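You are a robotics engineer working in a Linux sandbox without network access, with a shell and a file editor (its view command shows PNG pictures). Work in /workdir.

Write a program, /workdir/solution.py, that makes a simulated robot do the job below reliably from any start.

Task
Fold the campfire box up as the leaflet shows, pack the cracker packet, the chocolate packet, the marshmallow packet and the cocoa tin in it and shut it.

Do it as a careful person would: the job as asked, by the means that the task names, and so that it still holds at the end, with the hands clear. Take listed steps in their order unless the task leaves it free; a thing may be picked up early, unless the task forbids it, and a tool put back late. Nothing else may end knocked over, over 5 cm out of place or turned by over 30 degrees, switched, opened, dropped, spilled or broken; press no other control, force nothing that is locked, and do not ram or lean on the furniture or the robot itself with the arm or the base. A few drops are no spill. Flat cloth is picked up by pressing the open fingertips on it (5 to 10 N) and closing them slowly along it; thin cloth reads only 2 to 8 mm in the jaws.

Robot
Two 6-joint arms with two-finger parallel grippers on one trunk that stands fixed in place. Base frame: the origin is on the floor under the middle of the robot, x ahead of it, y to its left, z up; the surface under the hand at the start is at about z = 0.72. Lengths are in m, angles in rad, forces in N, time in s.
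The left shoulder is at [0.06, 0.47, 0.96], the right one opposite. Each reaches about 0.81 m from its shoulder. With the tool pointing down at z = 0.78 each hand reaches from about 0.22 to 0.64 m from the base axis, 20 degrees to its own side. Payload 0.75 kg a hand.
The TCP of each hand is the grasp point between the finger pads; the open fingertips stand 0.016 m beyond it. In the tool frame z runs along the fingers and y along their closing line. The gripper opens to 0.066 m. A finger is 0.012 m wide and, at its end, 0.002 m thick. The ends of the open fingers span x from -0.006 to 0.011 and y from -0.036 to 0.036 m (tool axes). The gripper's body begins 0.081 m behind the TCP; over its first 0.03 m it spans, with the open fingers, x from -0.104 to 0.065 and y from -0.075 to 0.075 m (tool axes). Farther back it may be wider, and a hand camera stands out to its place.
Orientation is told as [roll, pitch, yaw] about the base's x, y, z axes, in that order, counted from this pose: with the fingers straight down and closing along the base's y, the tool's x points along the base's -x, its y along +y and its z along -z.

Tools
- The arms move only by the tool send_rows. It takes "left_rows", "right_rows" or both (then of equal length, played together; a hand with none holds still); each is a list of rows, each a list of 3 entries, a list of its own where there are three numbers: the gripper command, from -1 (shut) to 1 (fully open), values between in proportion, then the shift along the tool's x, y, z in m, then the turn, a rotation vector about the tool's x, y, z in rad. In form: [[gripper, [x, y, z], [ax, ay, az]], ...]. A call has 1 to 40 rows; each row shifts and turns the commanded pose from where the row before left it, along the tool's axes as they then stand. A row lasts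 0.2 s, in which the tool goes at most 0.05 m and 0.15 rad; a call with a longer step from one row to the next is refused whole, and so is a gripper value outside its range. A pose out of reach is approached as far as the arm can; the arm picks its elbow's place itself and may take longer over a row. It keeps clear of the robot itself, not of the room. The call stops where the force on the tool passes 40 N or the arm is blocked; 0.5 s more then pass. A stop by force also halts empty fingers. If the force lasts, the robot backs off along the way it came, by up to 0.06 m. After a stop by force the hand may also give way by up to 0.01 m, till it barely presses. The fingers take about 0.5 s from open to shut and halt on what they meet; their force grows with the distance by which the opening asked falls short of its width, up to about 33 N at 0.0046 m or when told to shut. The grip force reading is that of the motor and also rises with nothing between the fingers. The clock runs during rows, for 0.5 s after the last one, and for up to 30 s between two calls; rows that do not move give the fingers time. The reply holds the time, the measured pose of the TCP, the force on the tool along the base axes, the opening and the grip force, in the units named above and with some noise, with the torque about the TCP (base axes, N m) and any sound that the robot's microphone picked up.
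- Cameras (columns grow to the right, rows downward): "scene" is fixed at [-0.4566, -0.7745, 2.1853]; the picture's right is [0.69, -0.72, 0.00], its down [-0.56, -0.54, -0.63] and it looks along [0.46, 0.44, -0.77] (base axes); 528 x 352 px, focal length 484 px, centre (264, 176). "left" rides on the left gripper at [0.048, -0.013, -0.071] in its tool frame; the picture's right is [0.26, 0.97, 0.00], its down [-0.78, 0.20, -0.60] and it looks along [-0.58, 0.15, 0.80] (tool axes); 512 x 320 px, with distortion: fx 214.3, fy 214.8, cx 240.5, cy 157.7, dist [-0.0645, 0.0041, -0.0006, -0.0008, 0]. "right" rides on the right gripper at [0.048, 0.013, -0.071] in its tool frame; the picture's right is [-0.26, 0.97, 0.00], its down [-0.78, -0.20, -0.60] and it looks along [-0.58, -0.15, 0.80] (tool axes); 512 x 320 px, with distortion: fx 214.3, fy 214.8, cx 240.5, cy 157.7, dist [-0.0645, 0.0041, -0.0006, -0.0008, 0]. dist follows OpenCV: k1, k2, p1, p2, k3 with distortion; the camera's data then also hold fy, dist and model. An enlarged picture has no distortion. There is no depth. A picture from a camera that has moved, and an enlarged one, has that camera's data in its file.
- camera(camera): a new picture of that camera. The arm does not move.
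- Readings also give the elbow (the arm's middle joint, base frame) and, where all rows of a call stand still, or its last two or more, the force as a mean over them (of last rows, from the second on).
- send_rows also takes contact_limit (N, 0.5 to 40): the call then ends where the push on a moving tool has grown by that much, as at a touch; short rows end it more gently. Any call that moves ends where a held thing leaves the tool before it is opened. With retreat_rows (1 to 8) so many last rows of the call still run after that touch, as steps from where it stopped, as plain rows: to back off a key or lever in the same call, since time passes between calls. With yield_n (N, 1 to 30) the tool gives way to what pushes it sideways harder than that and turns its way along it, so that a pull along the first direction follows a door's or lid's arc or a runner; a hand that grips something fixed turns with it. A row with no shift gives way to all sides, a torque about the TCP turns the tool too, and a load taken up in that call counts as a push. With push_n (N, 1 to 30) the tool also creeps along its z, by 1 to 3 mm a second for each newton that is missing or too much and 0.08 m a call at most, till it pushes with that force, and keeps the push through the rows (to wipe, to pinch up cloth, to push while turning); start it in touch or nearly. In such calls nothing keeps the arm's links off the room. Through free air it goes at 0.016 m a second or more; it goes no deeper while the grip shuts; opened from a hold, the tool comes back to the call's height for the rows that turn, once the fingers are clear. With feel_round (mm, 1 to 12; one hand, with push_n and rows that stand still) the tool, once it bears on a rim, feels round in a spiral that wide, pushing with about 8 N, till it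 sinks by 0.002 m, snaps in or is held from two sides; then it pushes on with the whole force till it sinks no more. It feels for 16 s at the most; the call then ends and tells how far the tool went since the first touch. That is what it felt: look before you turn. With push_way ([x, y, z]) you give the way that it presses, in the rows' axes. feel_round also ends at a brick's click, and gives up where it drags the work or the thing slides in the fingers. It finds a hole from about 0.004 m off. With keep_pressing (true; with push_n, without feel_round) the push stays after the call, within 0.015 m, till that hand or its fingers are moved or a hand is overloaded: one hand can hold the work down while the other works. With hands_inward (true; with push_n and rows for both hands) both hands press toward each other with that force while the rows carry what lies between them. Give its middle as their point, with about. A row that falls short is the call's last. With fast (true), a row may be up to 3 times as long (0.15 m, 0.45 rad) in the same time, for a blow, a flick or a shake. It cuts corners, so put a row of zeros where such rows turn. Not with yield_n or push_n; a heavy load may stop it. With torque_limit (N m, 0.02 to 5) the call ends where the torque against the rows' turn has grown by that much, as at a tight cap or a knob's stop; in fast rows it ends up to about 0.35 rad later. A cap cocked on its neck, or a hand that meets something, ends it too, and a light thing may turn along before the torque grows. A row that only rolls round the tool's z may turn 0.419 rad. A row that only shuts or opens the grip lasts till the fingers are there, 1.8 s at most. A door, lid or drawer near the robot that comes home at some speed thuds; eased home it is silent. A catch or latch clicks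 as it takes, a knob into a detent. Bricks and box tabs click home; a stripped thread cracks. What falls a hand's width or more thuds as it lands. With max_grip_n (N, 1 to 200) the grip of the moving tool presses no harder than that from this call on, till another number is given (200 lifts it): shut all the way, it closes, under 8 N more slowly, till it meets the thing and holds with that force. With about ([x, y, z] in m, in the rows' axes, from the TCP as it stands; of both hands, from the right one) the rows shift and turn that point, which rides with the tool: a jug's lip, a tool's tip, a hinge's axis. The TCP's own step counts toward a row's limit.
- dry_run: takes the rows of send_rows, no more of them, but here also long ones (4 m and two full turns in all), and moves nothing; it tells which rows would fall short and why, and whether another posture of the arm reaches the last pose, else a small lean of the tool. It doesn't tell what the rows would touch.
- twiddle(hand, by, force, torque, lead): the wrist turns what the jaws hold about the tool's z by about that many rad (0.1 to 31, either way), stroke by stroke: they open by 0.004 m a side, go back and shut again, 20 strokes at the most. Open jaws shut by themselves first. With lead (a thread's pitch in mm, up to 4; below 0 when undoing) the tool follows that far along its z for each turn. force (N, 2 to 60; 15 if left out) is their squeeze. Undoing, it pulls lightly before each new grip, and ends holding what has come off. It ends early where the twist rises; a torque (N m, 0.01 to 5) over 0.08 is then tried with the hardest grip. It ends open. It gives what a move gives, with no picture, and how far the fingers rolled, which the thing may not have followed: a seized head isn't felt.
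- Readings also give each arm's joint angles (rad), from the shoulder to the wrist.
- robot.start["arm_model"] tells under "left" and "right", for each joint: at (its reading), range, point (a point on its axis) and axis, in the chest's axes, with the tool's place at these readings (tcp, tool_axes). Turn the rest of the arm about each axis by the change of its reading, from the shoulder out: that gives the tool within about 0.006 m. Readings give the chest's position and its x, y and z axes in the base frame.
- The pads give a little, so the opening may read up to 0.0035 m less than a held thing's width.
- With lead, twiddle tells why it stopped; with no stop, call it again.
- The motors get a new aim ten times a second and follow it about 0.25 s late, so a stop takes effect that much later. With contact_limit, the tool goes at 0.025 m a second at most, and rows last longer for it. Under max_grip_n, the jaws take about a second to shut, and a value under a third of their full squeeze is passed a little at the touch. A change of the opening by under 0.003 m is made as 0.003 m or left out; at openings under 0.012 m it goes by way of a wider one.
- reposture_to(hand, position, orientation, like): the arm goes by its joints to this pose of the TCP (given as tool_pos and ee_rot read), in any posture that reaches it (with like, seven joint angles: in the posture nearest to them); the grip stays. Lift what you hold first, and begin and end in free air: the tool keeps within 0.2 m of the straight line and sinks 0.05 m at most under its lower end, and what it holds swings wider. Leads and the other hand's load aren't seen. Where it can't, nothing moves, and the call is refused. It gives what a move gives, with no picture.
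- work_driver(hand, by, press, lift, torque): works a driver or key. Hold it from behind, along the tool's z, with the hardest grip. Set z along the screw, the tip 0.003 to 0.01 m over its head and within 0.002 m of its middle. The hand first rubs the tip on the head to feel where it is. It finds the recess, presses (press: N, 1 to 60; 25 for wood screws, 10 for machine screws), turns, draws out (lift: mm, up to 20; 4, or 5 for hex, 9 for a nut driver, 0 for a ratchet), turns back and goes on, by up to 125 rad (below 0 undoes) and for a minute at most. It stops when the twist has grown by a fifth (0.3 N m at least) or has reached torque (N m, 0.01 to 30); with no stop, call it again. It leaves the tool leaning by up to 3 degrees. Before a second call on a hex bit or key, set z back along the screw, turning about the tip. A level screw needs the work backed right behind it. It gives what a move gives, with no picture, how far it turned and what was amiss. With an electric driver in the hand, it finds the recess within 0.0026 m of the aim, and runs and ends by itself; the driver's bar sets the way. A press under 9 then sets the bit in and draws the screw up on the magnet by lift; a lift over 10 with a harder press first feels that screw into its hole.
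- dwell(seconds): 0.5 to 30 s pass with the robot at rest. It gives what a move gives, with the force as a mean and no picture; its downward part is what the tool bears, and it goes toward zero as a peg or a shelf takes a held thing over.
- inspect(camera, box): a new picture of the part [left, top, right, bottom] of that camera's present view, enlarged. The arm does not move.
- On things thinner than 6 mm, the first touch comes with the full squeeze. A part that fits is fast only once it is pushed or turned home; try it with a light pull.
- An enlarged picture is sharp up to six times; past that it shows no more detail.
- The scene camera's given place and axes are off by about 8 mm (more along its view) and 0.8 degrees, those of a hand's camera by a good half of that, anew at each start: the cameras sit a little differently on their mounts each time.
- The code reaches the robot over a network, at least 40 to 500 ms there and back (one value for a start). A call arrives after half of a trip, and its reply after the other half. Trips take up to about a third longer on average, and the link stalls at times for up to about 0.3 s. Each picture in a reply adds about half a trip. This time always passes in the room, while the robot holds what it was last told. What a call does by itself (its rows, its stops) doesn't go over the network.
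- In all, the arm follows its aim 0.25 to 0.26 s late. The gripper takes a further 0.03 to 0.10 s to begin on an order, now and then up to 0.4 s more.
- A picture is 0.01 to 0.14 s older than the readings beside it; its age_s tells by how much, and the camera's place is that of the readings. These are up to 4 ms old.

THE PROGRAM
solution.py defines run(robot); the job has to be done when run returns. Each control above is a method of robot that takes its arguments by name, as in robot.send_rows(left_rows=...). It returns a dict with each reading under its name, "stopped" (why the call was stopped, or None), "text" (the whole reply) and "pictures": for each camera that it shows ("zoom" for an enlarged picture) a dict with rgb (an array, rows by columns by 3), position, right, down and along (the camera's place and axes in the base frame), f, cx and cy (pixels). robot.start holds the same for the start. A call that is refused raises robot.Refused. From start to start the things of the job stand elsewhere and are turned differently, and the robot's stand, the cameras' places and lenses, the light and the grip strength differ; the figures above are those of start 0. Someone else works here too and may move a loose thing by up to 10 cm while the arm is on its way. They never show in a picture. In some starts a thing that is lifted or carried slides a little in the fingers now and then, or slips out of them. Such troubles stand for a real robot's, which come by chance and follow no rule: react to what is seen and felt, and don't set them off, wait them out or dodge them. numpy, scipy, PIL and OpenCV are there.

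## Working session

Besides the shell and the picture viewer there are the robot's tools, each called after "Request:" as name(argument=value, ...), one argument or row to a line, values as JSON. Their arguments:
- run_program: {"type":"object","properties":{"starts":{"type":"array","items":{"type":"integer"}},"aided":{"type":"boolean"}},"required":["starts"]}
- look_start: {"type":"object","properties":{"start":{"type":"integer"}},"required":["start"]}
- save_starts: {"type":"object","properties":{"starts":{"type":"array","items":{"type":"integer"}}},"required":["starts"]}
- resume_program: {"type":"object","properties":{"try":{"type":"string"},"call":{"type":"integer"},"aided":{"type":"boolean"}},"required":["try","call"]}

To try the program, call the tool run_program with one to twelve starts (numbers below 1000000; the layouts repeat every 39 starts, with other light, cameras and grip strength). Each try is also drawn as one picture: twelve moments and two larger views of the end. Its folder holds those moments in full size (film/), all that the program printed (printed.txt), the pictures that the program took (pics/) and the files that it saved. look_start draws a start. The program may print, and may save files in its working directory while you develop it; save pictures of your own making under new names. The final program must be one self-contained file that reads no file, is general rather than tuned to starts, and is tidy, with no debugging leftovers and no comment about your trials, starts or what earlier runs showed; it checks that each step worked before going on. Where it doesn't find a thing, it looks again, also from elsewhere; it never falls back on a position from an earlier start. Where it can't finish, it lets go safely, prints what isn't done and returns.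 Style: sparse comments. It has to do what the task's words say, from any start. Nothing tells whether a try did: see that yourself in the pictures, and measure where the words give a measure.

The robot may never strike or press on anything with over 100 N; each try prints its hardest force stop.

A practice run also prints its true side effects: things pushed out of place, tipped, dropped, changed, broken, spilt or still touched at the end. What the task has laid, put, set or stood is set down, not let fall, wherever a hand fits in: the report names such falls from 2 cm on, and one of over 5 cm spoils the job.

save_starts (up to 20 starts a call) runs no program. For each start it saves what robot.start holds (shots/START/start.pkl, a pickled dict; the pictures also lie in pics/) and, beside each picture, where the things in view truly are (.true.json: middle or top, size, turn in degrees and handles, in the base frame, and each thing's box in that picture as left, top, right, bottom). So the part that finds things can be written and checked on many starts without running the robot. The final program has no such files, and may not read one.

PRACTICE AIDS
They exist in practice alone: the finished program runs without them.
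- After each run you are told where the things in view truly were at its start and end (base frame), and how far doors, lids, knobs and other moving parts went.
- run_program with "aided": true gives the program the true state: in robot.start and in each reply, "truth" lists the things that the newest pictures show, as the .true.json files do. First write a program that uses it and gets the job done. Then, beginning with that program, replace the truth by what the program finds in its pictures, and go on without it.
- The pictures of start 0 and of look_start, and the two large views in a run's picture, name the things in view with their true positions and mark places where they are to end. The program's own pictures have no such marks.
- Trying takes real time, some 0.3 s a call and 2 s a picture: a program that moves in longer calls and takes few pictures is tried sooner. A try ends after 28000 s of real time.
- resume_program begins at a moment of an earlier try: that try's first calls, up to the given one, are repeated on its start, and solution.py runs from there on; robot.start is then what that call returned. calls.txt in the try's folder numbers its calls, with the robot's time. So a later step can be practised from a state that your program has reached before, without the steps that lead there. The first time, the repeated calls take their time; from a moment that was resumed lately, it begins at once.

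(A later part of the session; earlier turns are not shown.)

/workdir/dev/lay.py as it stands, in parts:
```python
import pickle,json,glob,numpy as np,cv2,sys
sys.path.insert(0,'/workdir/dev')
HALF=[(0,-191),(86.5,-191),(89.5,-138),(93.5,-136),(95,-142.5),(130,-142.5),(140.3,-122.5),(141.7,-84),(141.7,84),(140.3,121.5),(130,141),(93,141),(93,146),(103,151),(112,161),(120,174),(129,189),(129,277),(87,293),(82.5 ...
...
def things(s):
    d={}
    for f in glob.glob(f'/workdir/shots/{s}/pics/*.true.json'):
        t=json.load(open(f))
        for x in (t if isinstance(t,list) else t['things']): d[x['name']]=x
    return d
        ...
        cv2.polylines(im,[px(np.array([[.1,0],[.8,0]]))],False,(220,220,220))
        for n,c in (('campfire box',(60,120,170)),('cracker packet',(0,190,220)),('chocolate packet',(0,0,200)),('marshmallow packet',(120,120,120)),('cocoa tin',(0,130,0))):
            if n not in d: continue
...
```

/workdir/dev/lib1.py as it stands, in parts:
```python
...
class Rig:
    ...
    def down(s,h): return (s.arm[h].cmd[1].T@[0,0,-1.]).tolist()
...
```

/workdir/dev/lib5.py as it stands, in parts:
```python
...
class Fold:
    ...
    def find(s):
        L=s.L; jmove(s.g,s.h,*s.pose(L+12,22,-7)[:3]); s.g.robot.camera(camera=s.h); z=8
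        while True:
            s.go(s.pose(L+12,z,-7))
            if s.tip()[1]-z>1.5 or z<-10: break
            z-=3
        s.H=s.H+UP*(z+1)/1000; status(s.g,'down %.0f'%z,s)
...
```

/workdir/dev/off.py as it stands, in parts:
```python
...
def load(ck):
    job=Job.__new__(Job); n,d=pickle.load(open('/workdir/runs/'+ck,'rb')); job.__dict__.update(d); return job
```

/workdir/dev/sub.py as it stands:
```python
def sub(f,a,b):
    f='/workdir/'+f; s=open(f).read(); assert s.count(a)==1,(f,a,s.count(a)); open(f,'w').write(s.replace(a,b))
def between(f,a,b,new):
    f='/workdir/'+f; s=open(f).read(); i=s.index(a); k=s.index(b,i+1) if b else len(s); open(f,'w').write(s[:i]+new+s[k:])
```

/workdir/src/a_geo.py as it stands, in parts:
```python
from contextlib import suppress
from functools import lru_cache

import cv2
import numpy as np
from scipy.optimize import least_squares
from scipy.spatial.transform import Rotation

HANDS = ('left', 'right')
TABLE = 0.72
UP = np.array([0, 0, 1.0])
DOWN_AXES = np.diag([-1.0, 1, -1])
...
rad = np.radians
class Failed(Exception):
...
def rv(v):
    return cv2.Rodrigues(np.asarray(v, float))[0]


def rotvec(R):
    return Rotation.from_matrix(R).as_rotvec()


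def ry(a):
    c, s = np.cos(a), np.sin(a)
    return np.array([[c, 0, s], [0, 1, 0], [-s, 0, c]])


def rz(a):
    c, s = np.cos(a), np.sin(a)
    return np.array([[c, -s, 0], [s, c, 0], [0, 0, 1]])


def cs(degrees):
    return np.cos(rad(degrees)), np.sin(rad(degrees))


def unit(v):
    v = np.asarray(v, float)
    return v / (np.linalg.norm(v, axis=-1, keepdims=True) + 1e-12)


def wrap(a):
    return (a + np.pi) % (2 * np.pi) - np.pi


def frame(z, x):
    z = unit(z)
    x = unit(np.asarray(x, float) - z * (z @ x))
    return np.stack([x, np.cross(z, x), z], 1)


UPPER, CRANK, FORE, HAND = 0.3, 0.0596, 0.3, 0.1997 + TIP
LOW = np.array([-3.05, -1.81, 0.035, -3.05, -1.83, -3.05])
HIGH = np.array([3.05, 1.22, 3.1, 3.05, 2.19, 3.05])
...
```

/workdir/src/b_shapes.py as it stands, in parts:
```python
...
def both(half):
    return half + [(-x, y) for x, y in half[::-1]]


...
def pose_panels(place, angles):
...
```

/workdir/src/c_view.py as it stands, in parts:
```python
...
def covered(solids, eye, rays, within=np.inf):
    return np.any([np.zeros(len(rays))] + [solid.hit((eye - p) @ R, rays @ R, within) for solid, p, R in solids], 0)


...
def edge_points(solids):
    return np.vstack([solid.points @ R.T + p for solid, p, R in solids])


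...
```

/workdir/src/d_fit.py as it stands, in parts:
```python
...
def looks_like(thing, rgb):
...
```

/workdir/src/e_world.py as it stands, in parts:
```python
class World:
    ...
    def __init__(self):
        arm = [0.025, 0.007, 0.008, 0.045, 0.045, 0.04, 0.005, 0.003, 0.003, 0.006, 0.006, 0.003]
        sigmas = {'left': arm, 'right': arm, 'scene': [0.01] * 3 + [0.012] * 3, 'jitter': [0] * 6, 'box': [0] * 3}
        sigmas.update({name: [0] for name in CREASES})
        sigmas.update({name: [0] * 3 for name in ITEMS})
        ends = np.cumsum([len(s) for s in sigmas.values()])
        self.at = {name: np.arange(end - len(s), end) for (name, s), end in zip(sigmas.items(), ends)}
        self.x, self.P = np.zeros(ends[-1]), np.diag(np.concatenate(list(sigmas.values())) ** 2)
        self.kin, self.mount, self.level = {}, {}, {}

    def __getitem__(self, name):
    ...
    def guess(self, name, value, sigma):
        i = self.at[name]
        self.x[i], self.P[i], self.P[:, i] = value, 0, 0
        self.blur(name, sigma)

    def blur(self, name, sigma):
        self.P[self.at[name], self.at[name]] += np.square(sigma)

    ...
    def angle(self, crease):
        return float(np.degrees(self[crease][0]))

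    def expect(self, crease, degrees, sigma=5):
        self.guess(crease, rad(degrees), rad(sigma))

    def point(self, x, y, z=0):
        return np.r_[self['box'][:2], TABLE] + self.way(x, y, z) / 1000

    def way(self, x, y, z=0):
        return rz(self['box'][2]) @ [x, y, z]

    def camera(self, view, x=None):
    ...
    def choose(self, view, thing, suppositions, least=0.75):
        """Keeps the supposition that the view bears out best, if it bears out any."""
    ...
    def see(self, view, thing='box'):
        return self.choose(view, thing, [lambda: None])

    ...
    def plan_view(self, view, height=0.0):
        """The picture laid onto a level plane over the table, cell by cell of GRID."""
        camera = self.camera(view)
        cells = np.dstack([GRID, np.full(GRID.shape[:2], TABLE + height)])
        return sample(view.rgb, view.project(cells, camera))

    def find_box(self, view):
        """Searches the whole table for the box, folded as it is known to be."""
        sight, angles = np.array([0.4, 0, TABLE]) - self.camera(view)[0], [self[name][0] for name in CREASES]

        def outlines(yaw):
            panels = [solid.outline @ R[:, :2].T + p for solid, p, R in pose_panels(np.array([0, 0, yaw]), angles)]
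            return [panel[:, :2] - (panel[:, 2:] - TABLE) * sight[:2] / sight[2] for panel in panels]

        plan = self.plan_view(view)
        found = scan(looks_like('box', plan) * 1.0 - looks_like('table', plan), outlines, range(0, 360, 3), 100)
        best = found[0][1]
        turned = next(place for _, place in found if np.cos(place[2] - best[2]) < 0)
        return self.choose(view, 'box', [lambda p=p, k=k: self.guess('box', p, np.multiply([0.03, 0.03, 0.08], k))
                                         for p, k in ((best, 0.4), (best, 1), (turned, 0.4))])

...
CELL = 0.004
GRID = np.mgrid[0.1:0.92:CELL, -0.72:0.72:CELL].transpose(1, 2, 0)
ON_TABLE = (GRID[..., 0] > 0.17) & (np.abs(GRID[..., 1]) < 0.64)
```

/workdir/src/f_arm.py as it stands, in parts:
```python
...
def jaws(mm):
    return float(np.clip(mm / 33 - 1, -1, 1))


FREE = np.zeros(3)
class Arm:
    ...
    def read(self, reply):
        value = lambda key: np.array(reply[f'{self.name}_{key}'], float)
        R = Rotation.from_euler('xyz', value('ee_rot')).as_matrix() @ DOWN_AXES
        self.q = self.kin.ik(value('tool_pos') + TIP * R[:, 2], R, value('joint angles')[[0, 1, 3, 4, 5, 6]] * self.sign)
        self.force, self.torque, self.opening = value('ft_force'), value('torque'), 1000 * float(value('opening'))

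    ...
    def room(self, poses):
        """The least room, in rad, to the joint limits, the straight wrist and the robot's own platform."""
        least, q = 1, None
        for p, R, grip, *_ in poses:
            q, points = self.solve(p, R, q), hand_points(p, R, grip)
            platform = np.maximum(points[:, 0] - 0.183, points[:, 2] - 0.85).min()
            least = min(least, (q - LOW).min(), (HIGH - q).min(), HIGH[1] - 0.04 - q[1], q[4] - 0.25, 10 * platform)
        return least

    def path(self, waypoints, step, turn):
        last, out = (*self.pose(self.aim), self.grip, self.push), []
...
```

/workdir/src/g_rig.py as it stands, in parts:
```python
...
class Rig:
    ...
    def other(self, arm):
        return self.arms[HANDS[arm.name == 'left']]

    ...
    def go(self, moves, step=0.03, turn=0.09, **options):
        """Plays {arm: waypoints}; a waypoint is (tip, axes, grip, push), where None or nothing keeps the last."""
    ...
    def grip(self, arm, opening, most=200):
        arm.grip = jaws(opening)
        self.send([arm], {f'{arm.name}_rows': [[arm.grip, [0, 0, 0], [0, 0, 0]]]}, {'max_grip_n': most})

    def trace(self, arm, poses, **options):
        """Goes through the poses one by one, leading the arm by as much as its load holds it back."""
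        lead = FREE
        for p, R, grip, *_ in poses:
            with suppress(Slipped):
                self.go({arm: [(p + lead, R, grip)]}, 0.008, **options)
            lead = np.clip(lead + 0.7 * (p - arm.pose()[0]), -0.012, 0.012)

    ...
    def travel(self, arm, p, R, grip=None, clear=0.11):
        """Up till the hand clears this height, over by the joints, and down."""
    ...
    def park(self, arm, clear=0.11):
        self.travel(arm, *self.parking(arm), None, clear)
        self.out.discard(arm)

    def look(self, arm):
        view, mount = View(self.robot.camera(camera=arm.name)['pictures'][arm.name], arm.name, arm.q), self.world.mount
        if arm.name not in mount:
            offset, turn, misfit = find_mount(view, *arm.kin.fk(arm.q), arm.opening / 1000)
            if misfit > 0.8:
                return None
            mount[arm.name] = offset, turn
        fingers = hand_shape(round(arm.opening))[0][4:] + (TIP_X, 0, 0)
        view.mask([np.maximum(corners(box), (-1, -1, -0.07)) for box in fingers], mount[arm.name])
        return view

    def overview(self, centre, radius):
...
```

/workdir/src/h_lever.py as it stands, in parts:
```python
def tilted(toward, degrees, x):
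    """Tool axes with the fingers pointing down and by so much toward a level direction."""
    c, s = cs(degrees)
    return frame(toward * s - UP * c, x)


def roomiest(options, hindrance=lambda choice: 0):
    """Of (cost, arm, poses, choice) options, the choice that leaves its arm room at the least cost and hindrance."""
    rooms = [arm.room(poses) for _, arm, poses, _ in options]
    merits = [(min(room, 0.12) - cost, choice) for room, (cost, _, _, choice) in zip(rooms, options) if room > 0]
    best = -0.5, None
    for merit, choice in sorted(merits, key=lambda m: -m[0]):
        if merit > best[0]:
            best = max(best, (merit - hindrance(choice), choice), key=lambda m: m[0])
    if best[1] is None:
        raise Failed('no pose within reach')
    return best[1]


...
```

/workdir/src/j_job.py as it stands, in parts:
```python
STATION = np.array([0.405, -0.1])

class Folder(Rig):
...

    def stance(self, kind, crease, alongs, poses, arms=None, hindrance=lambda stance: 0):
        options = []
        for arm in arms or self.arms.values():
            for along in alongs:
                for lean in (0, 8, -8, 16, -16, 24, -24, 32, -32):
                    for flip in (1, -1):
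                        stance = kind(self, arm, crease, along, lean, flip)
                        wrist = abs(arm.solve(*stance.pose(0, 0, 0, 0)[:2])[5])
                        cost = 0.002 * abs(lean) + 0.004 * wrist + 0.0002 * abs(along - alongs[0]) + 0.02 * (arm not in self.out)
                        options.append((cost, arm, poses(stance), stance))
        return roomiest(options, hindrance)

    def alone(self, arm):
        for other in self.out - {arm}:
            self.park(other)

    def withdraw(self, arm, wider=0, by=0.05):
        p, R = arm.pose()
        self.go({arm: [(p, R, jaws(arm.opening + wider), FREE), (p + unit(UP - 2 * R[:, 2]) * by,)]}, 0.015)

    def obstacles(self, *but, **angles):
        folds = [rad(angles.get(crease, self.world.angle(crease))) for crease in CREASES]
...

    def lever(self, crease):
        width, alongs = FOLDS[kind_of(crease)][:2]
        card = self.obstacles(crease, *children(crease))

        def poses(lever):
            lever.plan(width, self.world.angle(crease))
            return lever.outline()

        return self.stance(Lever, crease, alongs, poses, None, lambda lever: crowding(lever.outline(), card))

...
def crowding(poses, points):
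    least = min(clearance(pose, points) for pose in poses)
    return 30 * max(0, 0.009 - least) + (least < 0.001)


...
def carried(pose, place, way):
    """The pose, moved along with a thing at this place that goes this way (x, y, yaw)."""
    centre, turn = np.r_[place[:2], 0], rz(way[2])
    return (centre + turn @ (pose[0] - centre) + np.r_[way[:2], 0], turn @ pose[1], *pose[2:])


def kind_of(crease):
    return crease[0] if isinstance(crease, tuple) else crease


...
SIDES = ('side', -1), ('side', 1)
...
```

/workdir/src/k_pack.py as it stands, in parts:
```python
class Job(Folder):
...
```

View /tmp/m.png

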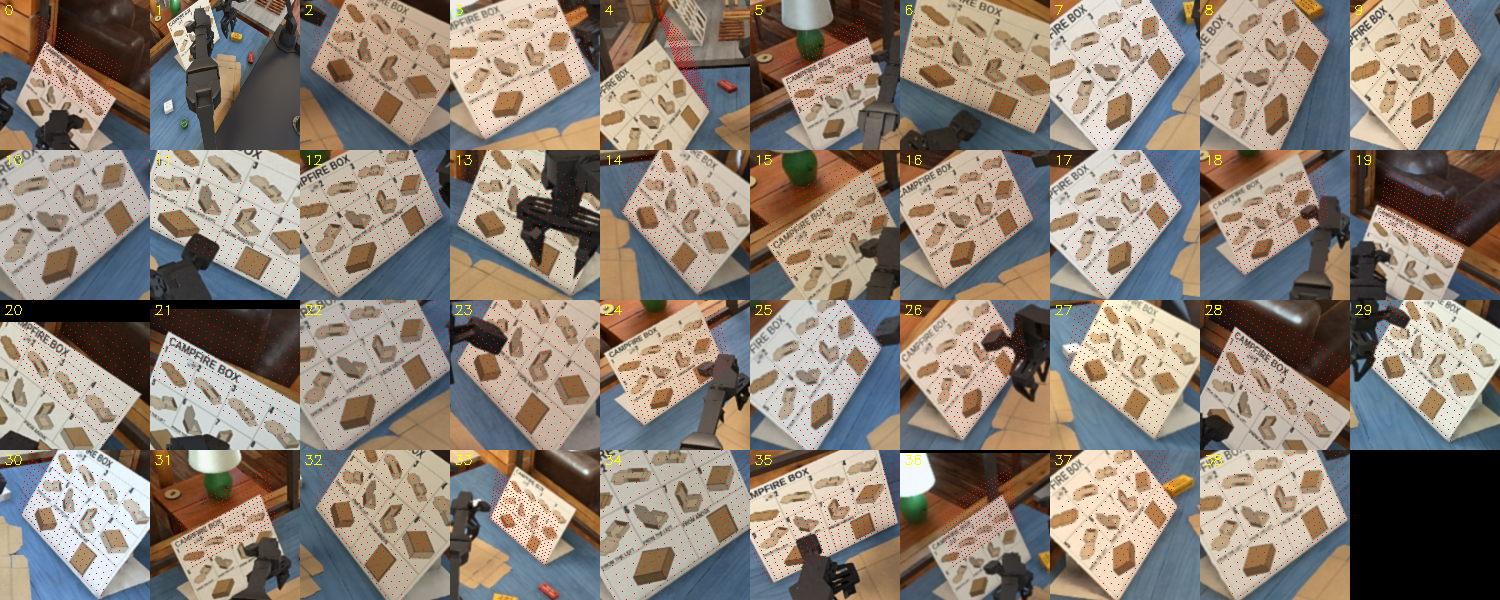

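```bash
cd /workdir; python3 - <<'E'
import sys; sys.path.insert(0,'dev')
from sub import *
between('src/e_world.py','    def find_box','CELL = ','''    def find(self, view, thing):
        """Searches the whole table; a thing that lies on the card is taken to be that much higher."""
        blue = looks_like('table', self.plan_view(view)).astype('u1')
        seen = GRID[cv2.morphologyEx(blue, cv2.MORPH_OPEN, np.ones((7, 7), 'u1')) > 0]
        self.table = np.array([np.vstack([seen, self.table]).min(0), np.vstack([seen, self.table]).max(0)])
        return self.find_box(view) if thing == 'box' else self.find_leaflet(view) if thing == 'leaflet' else self.find_item(view, thing)

    def find_box(self, view):
        sight, angles = np.array([0.4, 0, TABLE]) - self.camera(view)[0], [self[name][0] for name in CREASES]

        def outlines(yaw):
            panels = [solid.outline @ R[:, :2].T + p for solid, p, R in pose_panels(np.array([0, 0, yaw]), angles)]
            return [panel[:, :2] - (panel[:, 2:] - TABLE) * sight[:2] / sight[2] for panel in panels]

        plan = self.plan_view(view)
        found = scan(looks_like('box', plan) * 1.0 - looks_like('table', plan), outlines, range(0, 360, 3), 100)
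        best = found[0][1]
        turned = next(place for _, place in found if np.cos(place[2] - best[2]) < 0)
        return self.choose(view, 'box', [lambda p=p, k=k: self.guess('box', p, np.multiply([0.03, 0.03, 0.08], k))
                                         for p, k in ((best, 0.4), (best, 1), (turned, 0.4))])

    def find_item(self, view, name):
        item, plan = ITEMS[name], self.plan_view(view, ITEMS[name].height)
        within = ((GRID > self.table[0] - 0.02) & (GRID < self.table[1] + 0.02)).all(-1)
        own = cv2.morphologyEx(looks_like(name, plan).astype('u1'), cv2.MORPH_CLOSE, np.ones((3, 3), 'u1')) * within
        ground = (looks_like('table', plan) | looks_like('box', plan)) * (1 - own) * (cv2.blur(own * 1.0, (7, 7)) > 0.1)
        score, place = scan(own - 0.3 * ground, lambda yaw: [item.solid.outline @ rz(yaw)[:2, :2].T],
                            range(0, 1 if item.round else 180, 10), 22)[0]
        if score < 0.45 * item.length * item.width:
            return False
        self.level[name] = CARD * covered(self.solids('box'), np.r_[place[:2], 1], -UP[None])[0]
        turns, spread = (0, np.pi / 2)[:1 + (0 < item.length - item.width < 0.01)], [0.008, 0.008, 0.2 * (not item.round)]
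        return self.choose(view, name, [lambda t=t: self.guess(name, place + (0, 0, t), spread) for t in turns], 0.6)

    def find_leaflet(self, view):
        """The leaflet leans back from the line where it meets the table."""
        plan, foot = self.plan_view(view), np.array(both([(0.213, 0), (0.213, 0.024)]))[:, ::-1]
        score, place = scan(looks_like('leaflet', plan) * 1.0 - looks_like('table', plan), lambda yaw: [foot @ rz(yaw)[:2, :2].T],
                            range(-26, 27, 2), 64, 0.5, (np.abs(GRID - (0.66, 0)) < (0.15, 0.28)).all(-1))[0]
        if score > self.leaflet_score:
            y, z = np.mgrid[-0.22:0.221:0.02, 0.01:0.275:0.02].reshape(2, -1)
            points = np.vstack([np.c_[0.15 * z, y, z], np.c_[0.7 * z, y, 0 * z]])
            self.leaflet, self.leaflet_score = points @ rz(place[2]).T + np.r_[place[:2], TABLE], score
        return score > 0.008


def scan(evidence, outlines, yaws, size, surround=1.5, where=True):
    """For each yaw, the score and the place where the outlines cover most evidence and have least round them."""
    evidence, found = np.pad(evidence.astype('f4'), size), []
    for yaw in rad(yaws):
        shape = np.zeros((2 * size + 1,) * 2, 'u1')
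        for outline in outlines(yaw):
            cv2.fillConvexPoly(shape, np.int32((outline / CELL + size + 0.5)[:, ::-1]), 1)
        ring = cv2.dilate(shape, np.ones((9, 9), 'u1')) - shape
        score = cv2.matchTemplate(evidence, (shape - surround * ring).astype('f4'), cv2.TM_CCORR) * where
        found.append((score.max() * CELL ** 2, np.r_[GRID[np.unravel_index(score.argmax(), score.shape)], yaw]))
    return sorted(found, key=lambda f: -f[0])


''')
between('src/e_world.py','ON_TABLE =',None,'')
sub('src/e_world.py','self.kin, self.mount, self.level = {}, {}, {}','self.kin, self.mount, self.level = {}, {}, {}\n        self.table, self.leaflet, self.leaflet_score = np.array([[0.4, 0]] * 2), np.zeros((0, 3)), 0.004')
between('src/h_lever.py','    rooms = [arm.room','    if best[1] is None','''    best = -0.5, None
    for cost, arm, poses, choice in sorted(options, key=lambda option: option[0]):
        if 0.12 - cost <= best[0]:
            break
        room = min(arm.room(poses), 0.12)
        if room > 0 and room - cost > best[0]:
            best = max(best, (room - cost - hindrance(choice), choice), key=lambda m: m[0])
''')
s=open('src/j_job.py').read()
between('src/j_job.py','STATION =','    def stance','class Folder(Scout):\n')
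between('src/j_job.py','    def alone','    def lever','')
open('src/i_scout.py','w').write('''class Scout(Rig):
    def survey(self):
        world = self.world
        self.out = set(self.arms.values())
        self.locate('box')
        self.lidward = 1 if world.way(0, 1)[1] > 0 else -1
        self.lid_arm, self.front_arm = [self.arms[hand] for hand in HANDS[::self.lidward]]
        for arm in self.arms.values():
            self.calibrate(arm)
            self.travel(*self.lookouts(np.array([0.4, 0.45 * arm.side]))[0], clear=0.15)
            view = self.look(arm)
            for name in ITEMS:
                world.find(view, name)
            self.park(arm)
        world.see(self.overview(world.point(0, 75), 0.33))
        self.locate('leaflet', *[name for name in ITEMS if not world[name].any()])

    def calibrate(self, arm):
        """Views of the blank from several attitudes tell the errors of the arm and its camera."""
        good = 0
        for yaw, lean, height in ((0, 15, 0.15), (70, 0, 0.11), (-60, 25, 0.11), (0, 0, 0.08), (35, 30, 0.09)):
            options = []
            for y in range(0, 200, 40):
                spot = self.world.point(0, 140 + y if arm is self.lid_arm else -y) + UP * height
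                spot[0] = np.clip(spot[0], 0.33, 0.43)
                out = unit((spot - arm.kin.S) * [1, 1, 0])
                for more in (0, 12, -12):
                    pose = spot, tilted(out, lean + more, rz(rad(yaw)) @ -out), 1
                    options.append((y / 4000 + abs(more) / 500, arm, [pose], pose))
            self.travel(arm, *roomiest(options), clear=0.07)
            view = self.look(arm)
            good += view is not None and self.world.see(view)
        if good < 3:
            raise Failed(f'the {arm.name} camera does not make out the blank')

    def lookouts(self, place):
        """Arms and poses for a view from above, those that show this place best first."""
        options = [(arm, np.array([x, y * arm.side, 1.0]), R, 1) for arm in self.arms.values()
                   for x, y, R in ((0.24, 0.4, DOWN_AXES), (0.38, 0.44, DOWN_AXES), (0.54, 0.38, DOWN_AXES),
                                   (0.25, 0.18, ry(0.15) @ DOWN_AXES), (0.44, 0.2, DOWN_AXES))]
        return sorted(options, key=lambda o: np.linalg.norm(o[1][:2] + (0.12, 0) - place[:2]))

    def locate(self, *things):
        """Looks with the scene camera, and for what that doesn't show with the hands' cameras."""
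        world = self.world
        for arm in [arm for arm in self.arms.values() if arm in self.out]:
            self.park(arm)
        view = self.overview(np.array([0.4, 0, TABLE]), 0.45 if things == ('box',) else 0.6)
        missing = [thing for thing in things if not world.find(view, thing)]
        if things == ('box',) and not missing:
            world.see(self.overview(world.point(0, 75), 0.33))
        last = missing[-1] in world.at and world[missing[-1]].any() if missing else False
        for arm, *pose in self.lookouts(world[missing[-1]] if last else np.array([0.5, 0.0])):
            if not missing:
                return
            self.alone(arm)
            self.travel(arm, *pose, clear=0.27)
            view = self.look(arm)
            missing = [thing for thing in missing if view is None or not world.find(view, thing)]
        if set(missing) - {'leaflet'}:
            raise Failed('cannot find the ' + ', '.join(missing))

    def sighted(self, arm, crease=None, angles=(None,), drift=0.003):
        """Looks for the box with the hand's camera; False if it is not where the hand was sent for."""
        world, view = self.world, self.look(arm)
        expected = world['box']

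        def suppose(angle, spread):
            world.blur('box', np.multiply([1, 1, 4], spread))
            if angle is not None:
                world.expect(crease, angle, 6)

        for spread, least in ((drift, 0.88), (0.02, 0.85), (0.04, 0.8)):
            if world.choose(view, 'box', [lambda a=a: suppose(a, spread) for a in angles], least):
                return (np.abs(world['box'] - expected) < (0.015, 0.015, 0.08)).all()
        self.locate('box')
        return False

    def obstacles(self, *but, **angles):
        """Points on all that stands up from the table."""
        world = self.world
        folds = [rad(angles.get(crease, world.angle(crease))) for crease in CREASES]
        solids = [*zip(PANELS, pose_panels(world['box'], folds)), *[(name, *world.solids(name)) for name in ITEMS]]
        points = np.vstack([edge_points([solid for name, solid in solids if name not in but]), world.leaflet])
        return points[points[:, 2] > TABLE + 0.012]
''')
sub('src/g_rig.py','    def look(self','''    def alone(self, arm):
        if self.other(arm) in self.out:
            self.park(self.other(arm))

    def withdraw(self, arm, wider=0, by=0.05):
        p, R = arm.pose()
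        self.go({arm: [(p, R, jaws(arm.opening + wider), FREE), (p + unit(UP - 2 * R[:, 2]) * by,)]}, 0.015)

    def look(self''')
open('src/k_pack.py','w').write('''SLOTS = {'cracker packet': (-25, 35, 0), 'cocoa tin': (55, 40, 0), 'chocolate packet': (30, -19, 11), 'marshmallow packet': (-48, -31, 0)}
SQUEEZE = 5


def raised(pose, by):
    return (pose[0] + UP * by, *pose[1:])


def placed(hold, place, height=0.0):
    return raised(carried(hold, np.zeros(3), place), height)


def holds(item, opening, offset=None):
    """Costs and tool poses on an item at the origin; given an offset along it, only those that keep it square."""
    free, x = offset is None, np.array([1.0, 0, 0])
    offsets = (0, 0.25 * item.length, -0.25 * item.length)[:3 if item.length > 0.08 else 1] if free else (offset,)
    for yaw, lean, roll, skew, along in product(
            range(0, 360, 30 if item.round else 180), range(-40, 41, 10) if free else (0, 7, -7, 14, -14, 21, -21),
            (0, 7, -7, 14, -14, 20, -20) if free and not item.round else (0,), (0, 15, -15) if free and not item.round else (0,), offsets):
        R = rz(rad(yaw + skew)) @ rv(x * rad(roll)) @ tilted(x, lean, -x)
        depth = min(0.011 + abs(cs(roll)[1]) * 0.02, item.height - 0.004 - abs(cs(roll)[1]) * opening / 2000 - abs(cs(lean)[1]) * 0.006)
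        if depth > abs(cs(roll)[1]) * item.width / 2 + 0.003 and abs(roll) / 20 + abs(skew) / 30 < 1.25:
            tip = np.array([along, 0, TABLE + item.height - depth]) + R[:, 2] * [1, 1, 0] * 0.004
            yield 0.001 * abs(lean) + 0.005 * abs(roll) + 0.003 * abs(skew) + 2 * abs(along) * free, rad(yaw), (tip, R, jaws(opening))


class Packer(Folder):
    def plan_move(self, name, goals, lift, offset):
        """The arm, the hold and the goal that suit each other best."""
        item, start, options = ITEMS[name], self.world[name], []
        floor = self.world.level[name]
        opening = min(66, 1000 * item.width + (8 if self.in_box(name) else 20))
        avoid = self.obstacles(name)
        for cost, yaw, hold in holds(item, opening, offset):
            pick = placed(hold, start, floor)
            for arm in self.arms.values():
                if np.linalg.norm(pick[0] - HAND * pick[1][:, 2] - arm.kin.S) > 0.6:
                    continue
                for rank, goal in enumerate(goals):
                    turn = wrap(2 * (goal[2] - start[2] - yaw)) / 2
                    for turn in (turn, turn - np.pi * np.sign(turn)):
                        end = np.r_[goal[:2], start[2] + turn]
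                        options.append((cost + 0.005 * abs(turn) + 0.003 * rank, arm, carry(hold, start, end, lift), (arm, hold, end)))

        def hindrance(choice):
            path = list(carry(choice[1], start, choice[2], lift))
            return crowding(path if offset is None else path[:2] * (not self.in_box(name)) + path[2:3], avoid)

        return roomiest(options, hindrance)

    def in_box(self, name):
        return self.world.angle('front') > 45 and np.abs(self.off_slot(name, (0, 0))[:2]).max() < 0.085

    def off_slot(self, name, slot):
        box, place = self.world['box'], self.world[name]
        turn = wrap(2 * (place[2] - box[2])) / 2 * (not ITEMS[name].round)
        return np.r_[(np.r_[place[:2], TABLE] - self.world.point(*slot[:2])) @ rz(box[2])[:, :2], turn]

    def refit(self, view, name, drift):
        spread = np.multiply((1, 1, 12 * (not ITEMS[name].round)), drift)
        return self.world.choose(view, name, [lambda: self.world.blur(name, spread)], 0.6)

    def pick(self, name, goals, lift, offset):
        world, width = self.world, 1000 * ITEMS[name].width
        for _ in range(5):
            arm, hold, _ = self.plan_move(name, goals, lift, offset)
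            over = lambda by: raised(placed(hold, world[name], world.level[name]), by)
            self.alone(arm)
            self.travel(arm, *over(0.065), clear=lift + 0.005)
            if not world.find(self.look(arm), name):
                self.locate(name)
                continue
            chosen, hold, goal = self.plan_move(name, goals, lift, offset)
            here, there = arm.pose(), over(0.065)
            if chosen is not arm or np.linalg.norm(there[0] - here[0]) > 0.02:
                continue
            if np.linalg.norm(rotvec(here[1].T @ there[1])) > 0.3:
                self.travel(arm, *there, clear=lift + 0.005)
            self.go({arm: [over(0.055), over(0.03)]}, 0.012, max_grip_n=200)
            if not self.refit(self.look(arm), name, 0.003):
                continue
            with suppress(Stopped):
                self.trace(arm, [over(by) for by in (0.025, 0.017, 0.009, 0)])
                self.grip(arm, 0, SQUEEZE)
                if width - 5 < arm.opening < min(width + 9, 64):
                    return arm, (*hold[:2], -1), goal
            self.release(arm, hold)
        raise Failed(f'cannot take the {name}')

    def release(self, arm, hold):
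        with suppress(Slipped):
            self.grip(arm, arm.opening + 5.5)
        p, R = arm.pose()
        self.trace(arm, [(p + UP * by, R, None) for by in (0.01, 0.025, 0.06)])

    def move(self, name, goals, slot=None):
        """Carries an item low to one of the goals, or to its slot in the box, and sets it down."""
        world = self.world
        lift = 0.068 if world.angle(SIDES[0]) > 45 else 0.04
        arm, hold, goal = self.pick(name, goals, lift, slot and slot[2] / 1000)
        start, floor = world[name], world.level[name]
        try:
            self.go({arm: [placed(hold, start, lift)]}, 0.012)
            self.go({arm: [placed(hold, place, lift) for place in np.linspace(start, goal, 7)]}, 0.03)
            if slot:
                aimed = self.aim(arm, name, hold, goal, lift, slot)
                if aimed:
                    (hold, goal), floor = aimed, CARD
                else:
                    self.go({arm: [placed(hold, place, lift) for place in np.linspace(goal, start, 7)]}, 0.03)
                    goal = start
            else:
                floor = 0
            lead = FREE
            for height in (lift - 0.005, 0.05, 0.036, 0.02, 0.008, 0) if slot else (0.01, 0):
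                p, R, _ = placed(hold, goal, floor + height)
                self.go({arm: [(p + lead, R)]}, 0.008)
                lead = np.clip(lead + 0.7 * (p - arm.pose()[0]), -0.005, 0.005)
            world.guess(name, goal, [0.002, 0.002, 0.03 * (not ITEMS[name].round)])
            world.level[name] = floor
        except Stopped:
            world.guess(name, np.r_[arm.pose()[0][:2], goal[2]], 0.02)
        self.release(arm, hold)
        if not world.find(self.look(arm), name):
            self.locate(name)

    def aim(self, arm, name, hold, goal, lift, slot):
        """Over the box: the hold as the item now lies in the fingers and its goal, unless the box is gone."""
        world, view = self.world, self.look(arm)
        box = world['box']
        if not world.choose(view, 'box', [lambda: world.blur('box', [0.003, 0.003, 0.012])], 0.8):
            return None
        world.guess(name, goal, [0.002, 0.002, 0])
        world.level[name] = lift
        if self.refit(view, name, 0.003):
            p, R = arm.pose()
            place = world[name]
            hold = (*carried((p - UP * lift, R), place, -place), -1)
        return hold, np.r_[world.point(*slot[:2])[:2], goal[2] + world['box'][2] - box[2]]

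    def clear_away(self, name, keep_off):
        """Moves an item to a free part of the table that the arms reach well, unless it lies in such a part."""
        world, item = self.world, ITEMS[name]
        others = cKDTree(self.obstacles(name)[:, :2])
        outline = lambda place: item.solid.points[::3, :2] @ rz(place[2])[:2, :2].T + place[:2]
        room = lambda place: min((tree.query(outline(place))[0] - margin).min() for tree, margin in keep_off)
        start, options = world[name], []
        if room(start) >= 0:
            return
        for x, y, yaw in product(np.arange(0.3, 0.57, 0.02), np.arange(0.4, 0.54, 0.015) * np.sign(start[1]), (0, 0.7, -0.7)):
            place = np.array([x, y, yaw])
            points = outline(place)
            if ((points > world.table[0] + 0.025) & (points < world.table[1] - 0.025)).all():
                spare = min(room(place), others.query(points)[0].min() - 0.04, 0)
                options.append((np.hypot(x - 0.42, abs(y) - 0.45) + 0.02 * abs(yaw) - 20 * spare, place))
        options.sort(key=lambda option: option[0])
        self.move(name, [next(place for _, place in options if place[2] == yaw) for yaw in (0, 0.7, -0.7)])

    def pack(self, name):
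        world, slot = self.world, SLOTS[name]
        for attempt in range(5):
            off = np.abs(self.off_slot(name, slot))
            if (off < np.multiply((0.003, 0.003, 0.05), 1 + 0.3 * attempt)).all():
                return
            goal = np.r_[world.point(*slot[:2])[:2], world['box'][2]]
            try:
                self.plan_move(name, [goal], 0.068, slot[2] / 1000)
            except Failed:
                self.clear_away(name, [(cKDTree([world[name][:2]]), 0.07)])
            self.move(name, [goal], slot)
        raise Failed(f'cannot pack the {name}')


def carry(hold, start, goal, lift):
    for t, height in ((0, 0), (0, lift), (0.33, lift), (0.67, lift), (1, lift), (1, 0)):
        yield placed(hold, start + t * (goal - start), height)
''')
open('src/m_job.py','w').write('''class Job(Packer):
    def station(self, y):
        return np.array([0.395, y * self.lidward, 0 if self.lidward > 0 else np.pi])

    def make_room(self):
        world = self.world
        start, sides, middle = world['box'], self.station(-0.115), self.station(-0.01)
        start[2] = sides[2] + wrap(start[2] - sides[2])
        blank = lambda places: cKDTree(np.vstack([edge_points(pose_panels(place, ()))[::3, :2] for place in places]))
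        keep_off = [(blank(np.linspace(start, sides, 12)), 0.02), (blank(np.linspace(sides, middle, 6)), 0.05)]
        for _ in range(3):
            for name in ITEMS:
                self.clear_away(name, keep_off)
''')
sub('src/a_geo.py','from functools import lru_cache\n','from functools import lru_cache\nfrom itertools import product\n')
sub('src/a_geo.py','from scipy.spatial.transform','from scipy.spatial import cKDTree\nfrom scipy.spatial.transform')
sub('src/f_arm.py','''            least = min(least, (q - LOW).min(), (HIGH - q).min(), HIGH[1] - 0.04 - q[1], q[4] - 0.25, 10 * platform)
''','''            least = min(least, (q - LOW).min(), (HIGH - q).min(), HIGH[1] - 0.04 - q[1], q[4] - 0.25, 10 * platform)
            if least <= 0:
                break
''')
E
cat > dev/mock.py <<'E'
"""offline planning checks with the true layouts"""
import sys,time,pickle; sys.path.insert(0,'/workdir/dev')
from S import *
from lay import things
class Fake:
    def __init__(s,n): s.start=pickle.load(open(f'/workdir/shots/{n}/start.pkl','rb'))
def mock(n):
    j=Job(Fake(n)); w=j.world; T=things(n); pl=lambda t:np.r_[t['centre'][:2],rad(t['yaw'])]
    w.guess('box',pl(T['campfire box']),0.001); w.find(j.scene,'leaflet'); w.table=np.array([[0.26,-0.56],[0.9,0.535]])
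    for k in ITEMS: w.guess(k,pl(T[k]),0.001); w.level[k]=0
    j.lidward=1 if w.way(0,1)[1]>0 else -1; j.lid_arm,j.front_arm=[j.arms[h] for h in HANDS[::j.lidward]]
    return j
E
cat > /tmp/t5.py <<'E'
import sys; sys.path.insert(0,'/workdir/dev')
from mock import *
for n in eval(sys.argv[1]):
    j=mock(n); w=j.world; o='%2d '%n; t0=time.time()
    def move(name,goals,slot=None):
        global o
        try:
            arm,hold,goal=j.plan_move(name,goals,0.068 if slot else 0.04,slot and slot[2]/1000); z=hold[1][:,2]
            if not slot or z[2]>-0.98: o+='%s%s(%.0f,%.0f) '%('P' if slot else '',name[:3],*np.degrees(np.arcsin(z[:2])))
            w.guess(name,goal,0.001)
        except Failed:
            o+='FAIL%s:%s '%('P' if slot else '',name[:3]); w.guess(name,goals[0],0.001)
    j.move=move; j.make_room(); o+='| '
    for side in SIDES:
        try: l=j.lever(side); o+='%s%d@%.2f '%(l.arm.name[0],l.lean,l.frame()[0][0])
        except Failed: o+='- '
    o+='| '; w.guess('box',j.station(-0.01),0.001)
    for c in CREASES:
        if kind_of(c) not in('back','lid'): w.expect(c,55 if c=='flap' else 90)
    for name in SLOTS: j.pack(name)
    print(o,'%.0fs'%(time.time()-t0),flush=True)
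E
python3 /tmp/t5.py "range(0,20)" > /tmp/a.txt 2>&1 & python3 /tmp/t5.py "range(20,39)" > /tmp/b.txt 2>&1; wait; cat /tmp/a.txt /tmp/b.txt
```

```text
 0 cra(0,0) coc(0,0) | r0@0.30 r0@0.46 |  1s
 1 cra(0,0) cho(0,0) | l0@0.30 l0@0.44 |  1s
 2 cra(0,0) cho(0,0) | r0@0.31 r-16@0.49 |  1s
 3 cra(0,20) mar(0,0) coc(0,0) | r-24@0.51 r24@0.35 |  1s
 4 cra(0,0) cho(0,0) | l0@0.29 l0@0.44 | Pmar(14,0)  1s
 5 mar(0,0) coc(0,0) | - r0@0.44 | Pcho(-14,0)  1s
 6 cra(0,0) cho(0,0) mar(0,0) | l-32@0.27 r0@0.41 |  1s
 7 cho(0,0) | l0@0.34 l32@0.52 | cra(-10,-14)  1s
 8 mar(0,0) coc(0,0) | r0@0.30 r0@0.49 | cra(-25,-19)  1s
 9 cra(0,0) cho(0,0) coc(0,0) | r0@0.30 l16@0.48 | Pmar(-14,0)  1s
10 cho(0,0) mar(0,0) coc(0,0) | l-8@0.29 r-8@0.47 | Pcra(21,0)  1s
11 cra(0,0) mar(0,0) coc(0,0) | l-8@0.31 r0@0.41 |  1s
12 cra(-20,0) cho(0,0) | r24@0.29 l0@0.45 | Pmar(14,0)  1s
13 cho(0,0) | r24@0.37 - | Pcra(14,0) mar(0,14)  1s
14 cho(0,0) coc(0,0) | r24@0.38 - |  1s
15 cra(0,0) cho(0,0) coc(0,0) | r8@0.39 - | Pmar(-21,0)  1s
16 cho(0,0) coc(0,0) | r8@0.30 r-8@0.45 | Pmar(14,0)  1s
17 cra(0,0) mar(0,0) coc(0,0) | r0@0.36 r0@0.54 |  1s
18 mar(0,0) coc(0,0) | r0@0.32 r0@0.50 |  1s
19 | r16@0.38 - | cra(0,0) Pmar(14,0)  1s
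20 cho(0,0) mar(0,0) coc(0,0) | r0@0.37 - | Pcra(-21,0)  1s
21 cho(0,0) mar(0,0) coc(0,0) | r0@0.33 r-32@0.51 | cra(20,-0)  1s
22 cho(0,0) mar(0,0) coc(0,0) | r8@0.34 r-16@0.52 |  1s
23 mar(0,0) coc(0,0) | r0@0.34 r-32@0.53 |  1s
24 mar(0,0) coc(0,0) | r0@0.37 r-24@0.56 |  1s
25 cho(0,0) | l0@0.35 r-24@0.48 | Pcra(-14,0) Pmar(14,0)  1s
26 cho(-37,-15) | l-16@0.38 - |  1s
27 cra(0,0) cho(0,0) coc(0,0) | - r24@0.37 | FAIL:mar  1s
28 cho(0,0) mar(0,0) coc(0,0) | l-8@0.31 l16@0.49 |  1s
29 mar(0,0) coc(0,0) | - r0@0.44 |  1s
30 cra(0,0) cho(0,0) | r0@0.31 r-8@0.48 | Pmar(-14,0)  1s
31 | r0@0.34 - | Pcho(-14,0)  1s
32 cho(0,0) mar(10,0) | r0@0.31 l32@0.47 |  1s
33 cra(0,0) | l-8@0.33 l16@0.50 | mar(0,20)  1s
34 mar(0,0) coc(0,0) | r0@0.35 l24@0.48 |  1s
35 cra(0,0) cho(20,0) mar(0,0) | l-16@0.37 - |  1s
36 cra(0,0) cho(0,0) | r8@0.29 r0@0.47 |  1s
37 mar(0,0) coc(0,0) | r0@0.36 l32@0.49 | cra(-40,0)  1s
38 cho(0,0) mar(0,0) | l32@0.54 l0@0.36 |  1s
```

```bash
cd /workdir; ls runs/064_start2 | head -20; for r in 060 062 064 067 069 070 071; do echo "== $r"; f=$(ls runs/${r}_start2/*.py 2>/dev/null | head -1); [ -n "$f" ] && sed -n '/^def job/,$p' $f; done; grep -E "VIEW|tuck|CHECK" runs/064_start2/out.txt | cut -c1-190
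```

```text
calls.txt
ck_ears.pkl
ck_mid.pkl
film
film.png
out.txt
ov
pics
printed.txt
solution.py
== 060
def job(j):
    j.fold(('side',-1),50)
    j.shift(np.array([0.395,-0.115,0]),[('side',-1)]); checkpoint('sh')
    j.fold(('side',-1),85); checkpoint('s1')
    j.fold(('side',1),85); checkpoint('s2')
    j.shift(np.array([0.395,-0.01,0]),[('side',-1),('side',1)]); checkpoint('mid')
    for e in (('front ear',-1),('front ear',1),('back ear',1),('back ear',-1)):
        j.tuck(e)
    for a in j.arms.values(): j.park(a)
    j.world.blur('box',[0.005,0.005,0.03])
    j.world.see(j.overview(j.world.point(0,0),0.25)); checkpoint('ears')
    j.curl(); checkpoint('curl')
== 062
def job(j):
    st=np.array([0.395,-0.115,0])
    j.fold(('side',-1),83,st); checkpoint('s1')
    j.fold(('side',1),83,st); checkpoint('s2')
== 064
def job(j):
    w=j.world
    for e in ('front ear','back ear'): w.expect((e,-1),-40,4)
    w.expect(('side',-1),91,4)
    j.shift(np.array([0.395,-0.01,0])); checkpoint('mid')
    for e in (('front ear',-1),('front ear',1),('back ear',1),('back ear',-1)):
        j.tuck(e)
    for a in j.arms.values(): j.park(a)
    j.world.blur('box',[0.005,0.005,0.03])
    j.world.see(j.overview(j.world.point(0,0),0.25)); checkpoint('ears')
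    j.curl(); checkpoint('curl')
    s=j.roll_in(); checkpoint('roll')
    j.overview(j.world.point(0,-80),0.12)
    s.go(s.pose(-3.4,22,0,35,0),s.pose(-3.4,80,0,35,0)); j.look(s.arm)
== 067
def job(j):
    s=j.roll_in(); print(j.reply['text']); checkpoint('roll')
    j.overview(j.world.point(0,-80),0.12)
    s.go(s.pose(-3.4,15,0,35,0),s.pose(-3.4,80,0,35,0)); j.look(s.arm)
    j.lift_off(j.lid_arm); j.park(j.lid_arm); j.park(s.arm); j.overview(j.world.point(0,0),0.2); checkpoint('front')
== 069
def job(j):
    arm=j.front_arm; w=j.world
    s=min((Stance(j,arm,'front',0,0,f) for f in (1,-1)),key=lambda s:np.abs(s.pose(0,0,0,0)[1]-arm.pose()[1]).sum())
    def go(*a,**k):
        with suppress(Slipped): s.go(*a,**k)
    u=s.finger(0)[0]
    go(s.pose(u,11,0,9,0,0)); go(s.pose(u,13,0,30,0),s.pose(u,85,0,30,0))
    w.expect('front',90,1); w.expect('top',80,5); w.expect('inner',100,5)
    j.lift_off(j.lid_arm); j.park(j.lid_arm)
    j.sighted(arm,drift=0.005)
    for y in (0,):
        R=j.attitude(arm,lambda R:[[(w.point(0,-81.5,70),R,-1)]],lambda path:abs(path[0][1][:,0]@w.way(1,0))+abs(path[0][1][2,2]+1))[0][1]
        j.travel(arm,w.point(0,-81.5,66),R,-1,0.07); j.sighted(arm)
        j.go({arm:[(w.point(0,-81.5,55),R,-1)]},0.005)
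        for f in (6,12,18,25): j.go({arm:[(w.point(0,-81.5,54),R,-1,-UP*f)]},0.005)
        j.lift_off(arm)
    j.park(arm); w.see(j.overview(w.point(0,60),0.3)); checkpoint('front'); j.overview(w.point(0,-50),0.12)
== 070
def job(j):
    H.HIDE='ear|side|inner|top|front'; w=j.world; w.expect('top',90,1); w.expect('inner',89,1)
    j.fold('flap',48); checkpoint('flap')
    j.fold(('wing',-1),89); checkpoint('w1')
    j.fold(('wing',1),89); checkpoint('w2')
== 071
def job(j):
    H.HIDE='inner|top|front'; w=j.world; w.expect(('wing',1),101,2); w.expect(('wing',-1),101,2)
    j.park(j.lid_arm); w.see(j.overview(w.point(0,60),0.3))
    swing=np.vstack([j.obstacles(*[n for n in PANELS if n not in('lid','flap')],back=90,lid=a) for a in range(30,61,5)])
    j.steady(swing)
    j.raise_lid(); checkpoint('raised')
    j.shut(); checkpoint('shut')
    for a in j.arms.values(): j.park(a)
    j.overview(w.point(0,0),0.17); j.take(j.robot.dwell(seconds=30)); j.overview(w.point(0,0),0.17); print(angles())
  VIEW 318 right ok n59 1.00 ls=91 lfe=-40 lbe=-40 rs=90 rfe=-6 rbe=-13 | lbe=-40 lfe=-40 ls=91 rbe=-12 rfe=-12 rs=88 b[4 0 0]
  VIEW 323 right ok n47 1.00 ls=91 lfe=-40 lbe=-40 rs=89 rfe=-6 rbe=-13 | lbe=-40 lfe=-40 ls=91 rbe=-12 rfe=-12 rs=88 b[3 -2 -1]
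CHECKPOINT mid 323
  VIEW 328 left ok n85 0.99 ls=90 lfe=-40 lbe=-40 rs=89 rfe=-6 rbe=-13 | lbe=-40 lfe=-40 ls=91 rs=88 b[3 0 -1]
#331 683 travel:tuck r[-133 -81 34] e[0.4 -0.4 0.7] F[1 2 3] o0 lbe=-40 lfe=-40 ls=90 rs=88 b[3 0 0]  
#332 689 tuck r[-76 -46 33] e[2.7 -0.7 -0.3] F[5 5 -4] o0 lbe=-40 lfe=164 ls=90 rfe=-12 rs=88 b[3 0 0]  
#333 691 tuck r[-61 -64 69] e[-0.4 -0.0 -1.1] F[6 7 -4] o0 lbe=-40 lfe=85 ls=90 rfe=-12 rs=88 b[3 0 0]  
  VIEW 337 left ok n53 0.95 ls=90 lfe=90 lbe=-39 rs=91 rfe=-6 rbe=-12 | lfe=84 ls=90 rbe=-12 rfe=-12 rs=88 b[3 1 0]
#340 714 travel:tuck r[125 -102 33] e[1.2 -1.8 -0.3] F[-1 -1 2] o0 lfe=84 ls=90 rbe=-12 rfe=-12 rs=90 b[5 1 0]  
#341 720 tuck r[77 -46 34] e[0.4 -2.2 0.9] F[-12 -11 6] o0 lfe=84 ls=90 rbe=-12 rfe=172 rs=89 b[6 1 0]  
#342 722 tuck r[58 -62 70] e[-0.4 0.4 -0.4] F[8 7 -4] o0 lfe=84 ls=90 rbe=-12 rfe=90 rs=90 b[6 1 0]  
  VIEW 347 right ok n52 0.95 ls=90 lfe=90 lbe=-40 rs=91 rfe=90 rbe=-12 | lfe=84 ls=90 rbe=-12 rfe=90 rs=88 b[3 -0 1]
#350 754 travel:tuck l[125 93 34] e[-1.3 -1.5 -0.1] F[-8 5 4] o0 lfe=84 ls=90 rbe=-12 rfe=90 rs=90 b[4 -0 -0]  
#351 761 tuck l[76 43 34] e[-0.8 1.3 -0.2] F[-11 9 4] o0 lfe=84 ls=90 rbe=172 rfe=90 rs=90 b[5 -0 -0]  
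#352 763 tuck l[59 61 70] e[-0.3 0.4 -1.7] F[7 -7 -6] o0 lbe=-40 lfe=84 ls=90 rbe=90 rfe=90 rs=90 b[5 -0 -0]  
  VIEW 356 right ok n34 1.00 ls=90 lfe=90 lbe=-40 rs=90 rfe=89 rbe=90 | lbe=-40 lfe=84 ls=90 rbe=90 rfe=90 rs=88 b[4 -2 -0]
#359 786 travel:tuck l[-132 81 33] e[-1.8 1.8 -0.1] F[-0 -0 3] o0 lbe=-40 lfe=84 ls=90 rfe=90 rs=88 b[4 -2 -0]  
#360 792 tuck l[-71 46 33] e[3.6 2.8 -0.6] F[4 -3 -1] o0 lbe=166 lfe=84 ls=90 rbe=90 rfe=90 rs=88 b[4 -2 -0]  
#361 794 tuck l[-57 63 70] e[0.1 0.1 -0.7] F[6 -7 -4] o0 lbe=86 lfe=84 ls=90 rbe=90 rfe=90 rs=88 b[4 -2 -0]  
  VIEW 366 scene ok n276 0.99 ls=90 lfe=90 lbe=90 rs=88 rfe=91 rbe=90 | lbe=85 lfe=84 ls=90 b[3 -0 -0]
CHECKPOINT ears 366
  VIEW 368 right ok n39 1.00 ls=90 lfe=90 lbe=90 rs=88 rfe=91 rbe=90 | lbe=85 lfe=84 ls=90 rbe=90 rfe=90 rs=88 b[4 -1 -0]
  VIEW 390 right ok n38 1.00 top=9 ls=90 lfe=90 lbe=90 rs=88 rfe=91 rbe=90 | iw=8 lbe=85 lfe=84 ls=90 rbe=90 rfe=90 rs=88 wt=3 b[6 0 -1]
```

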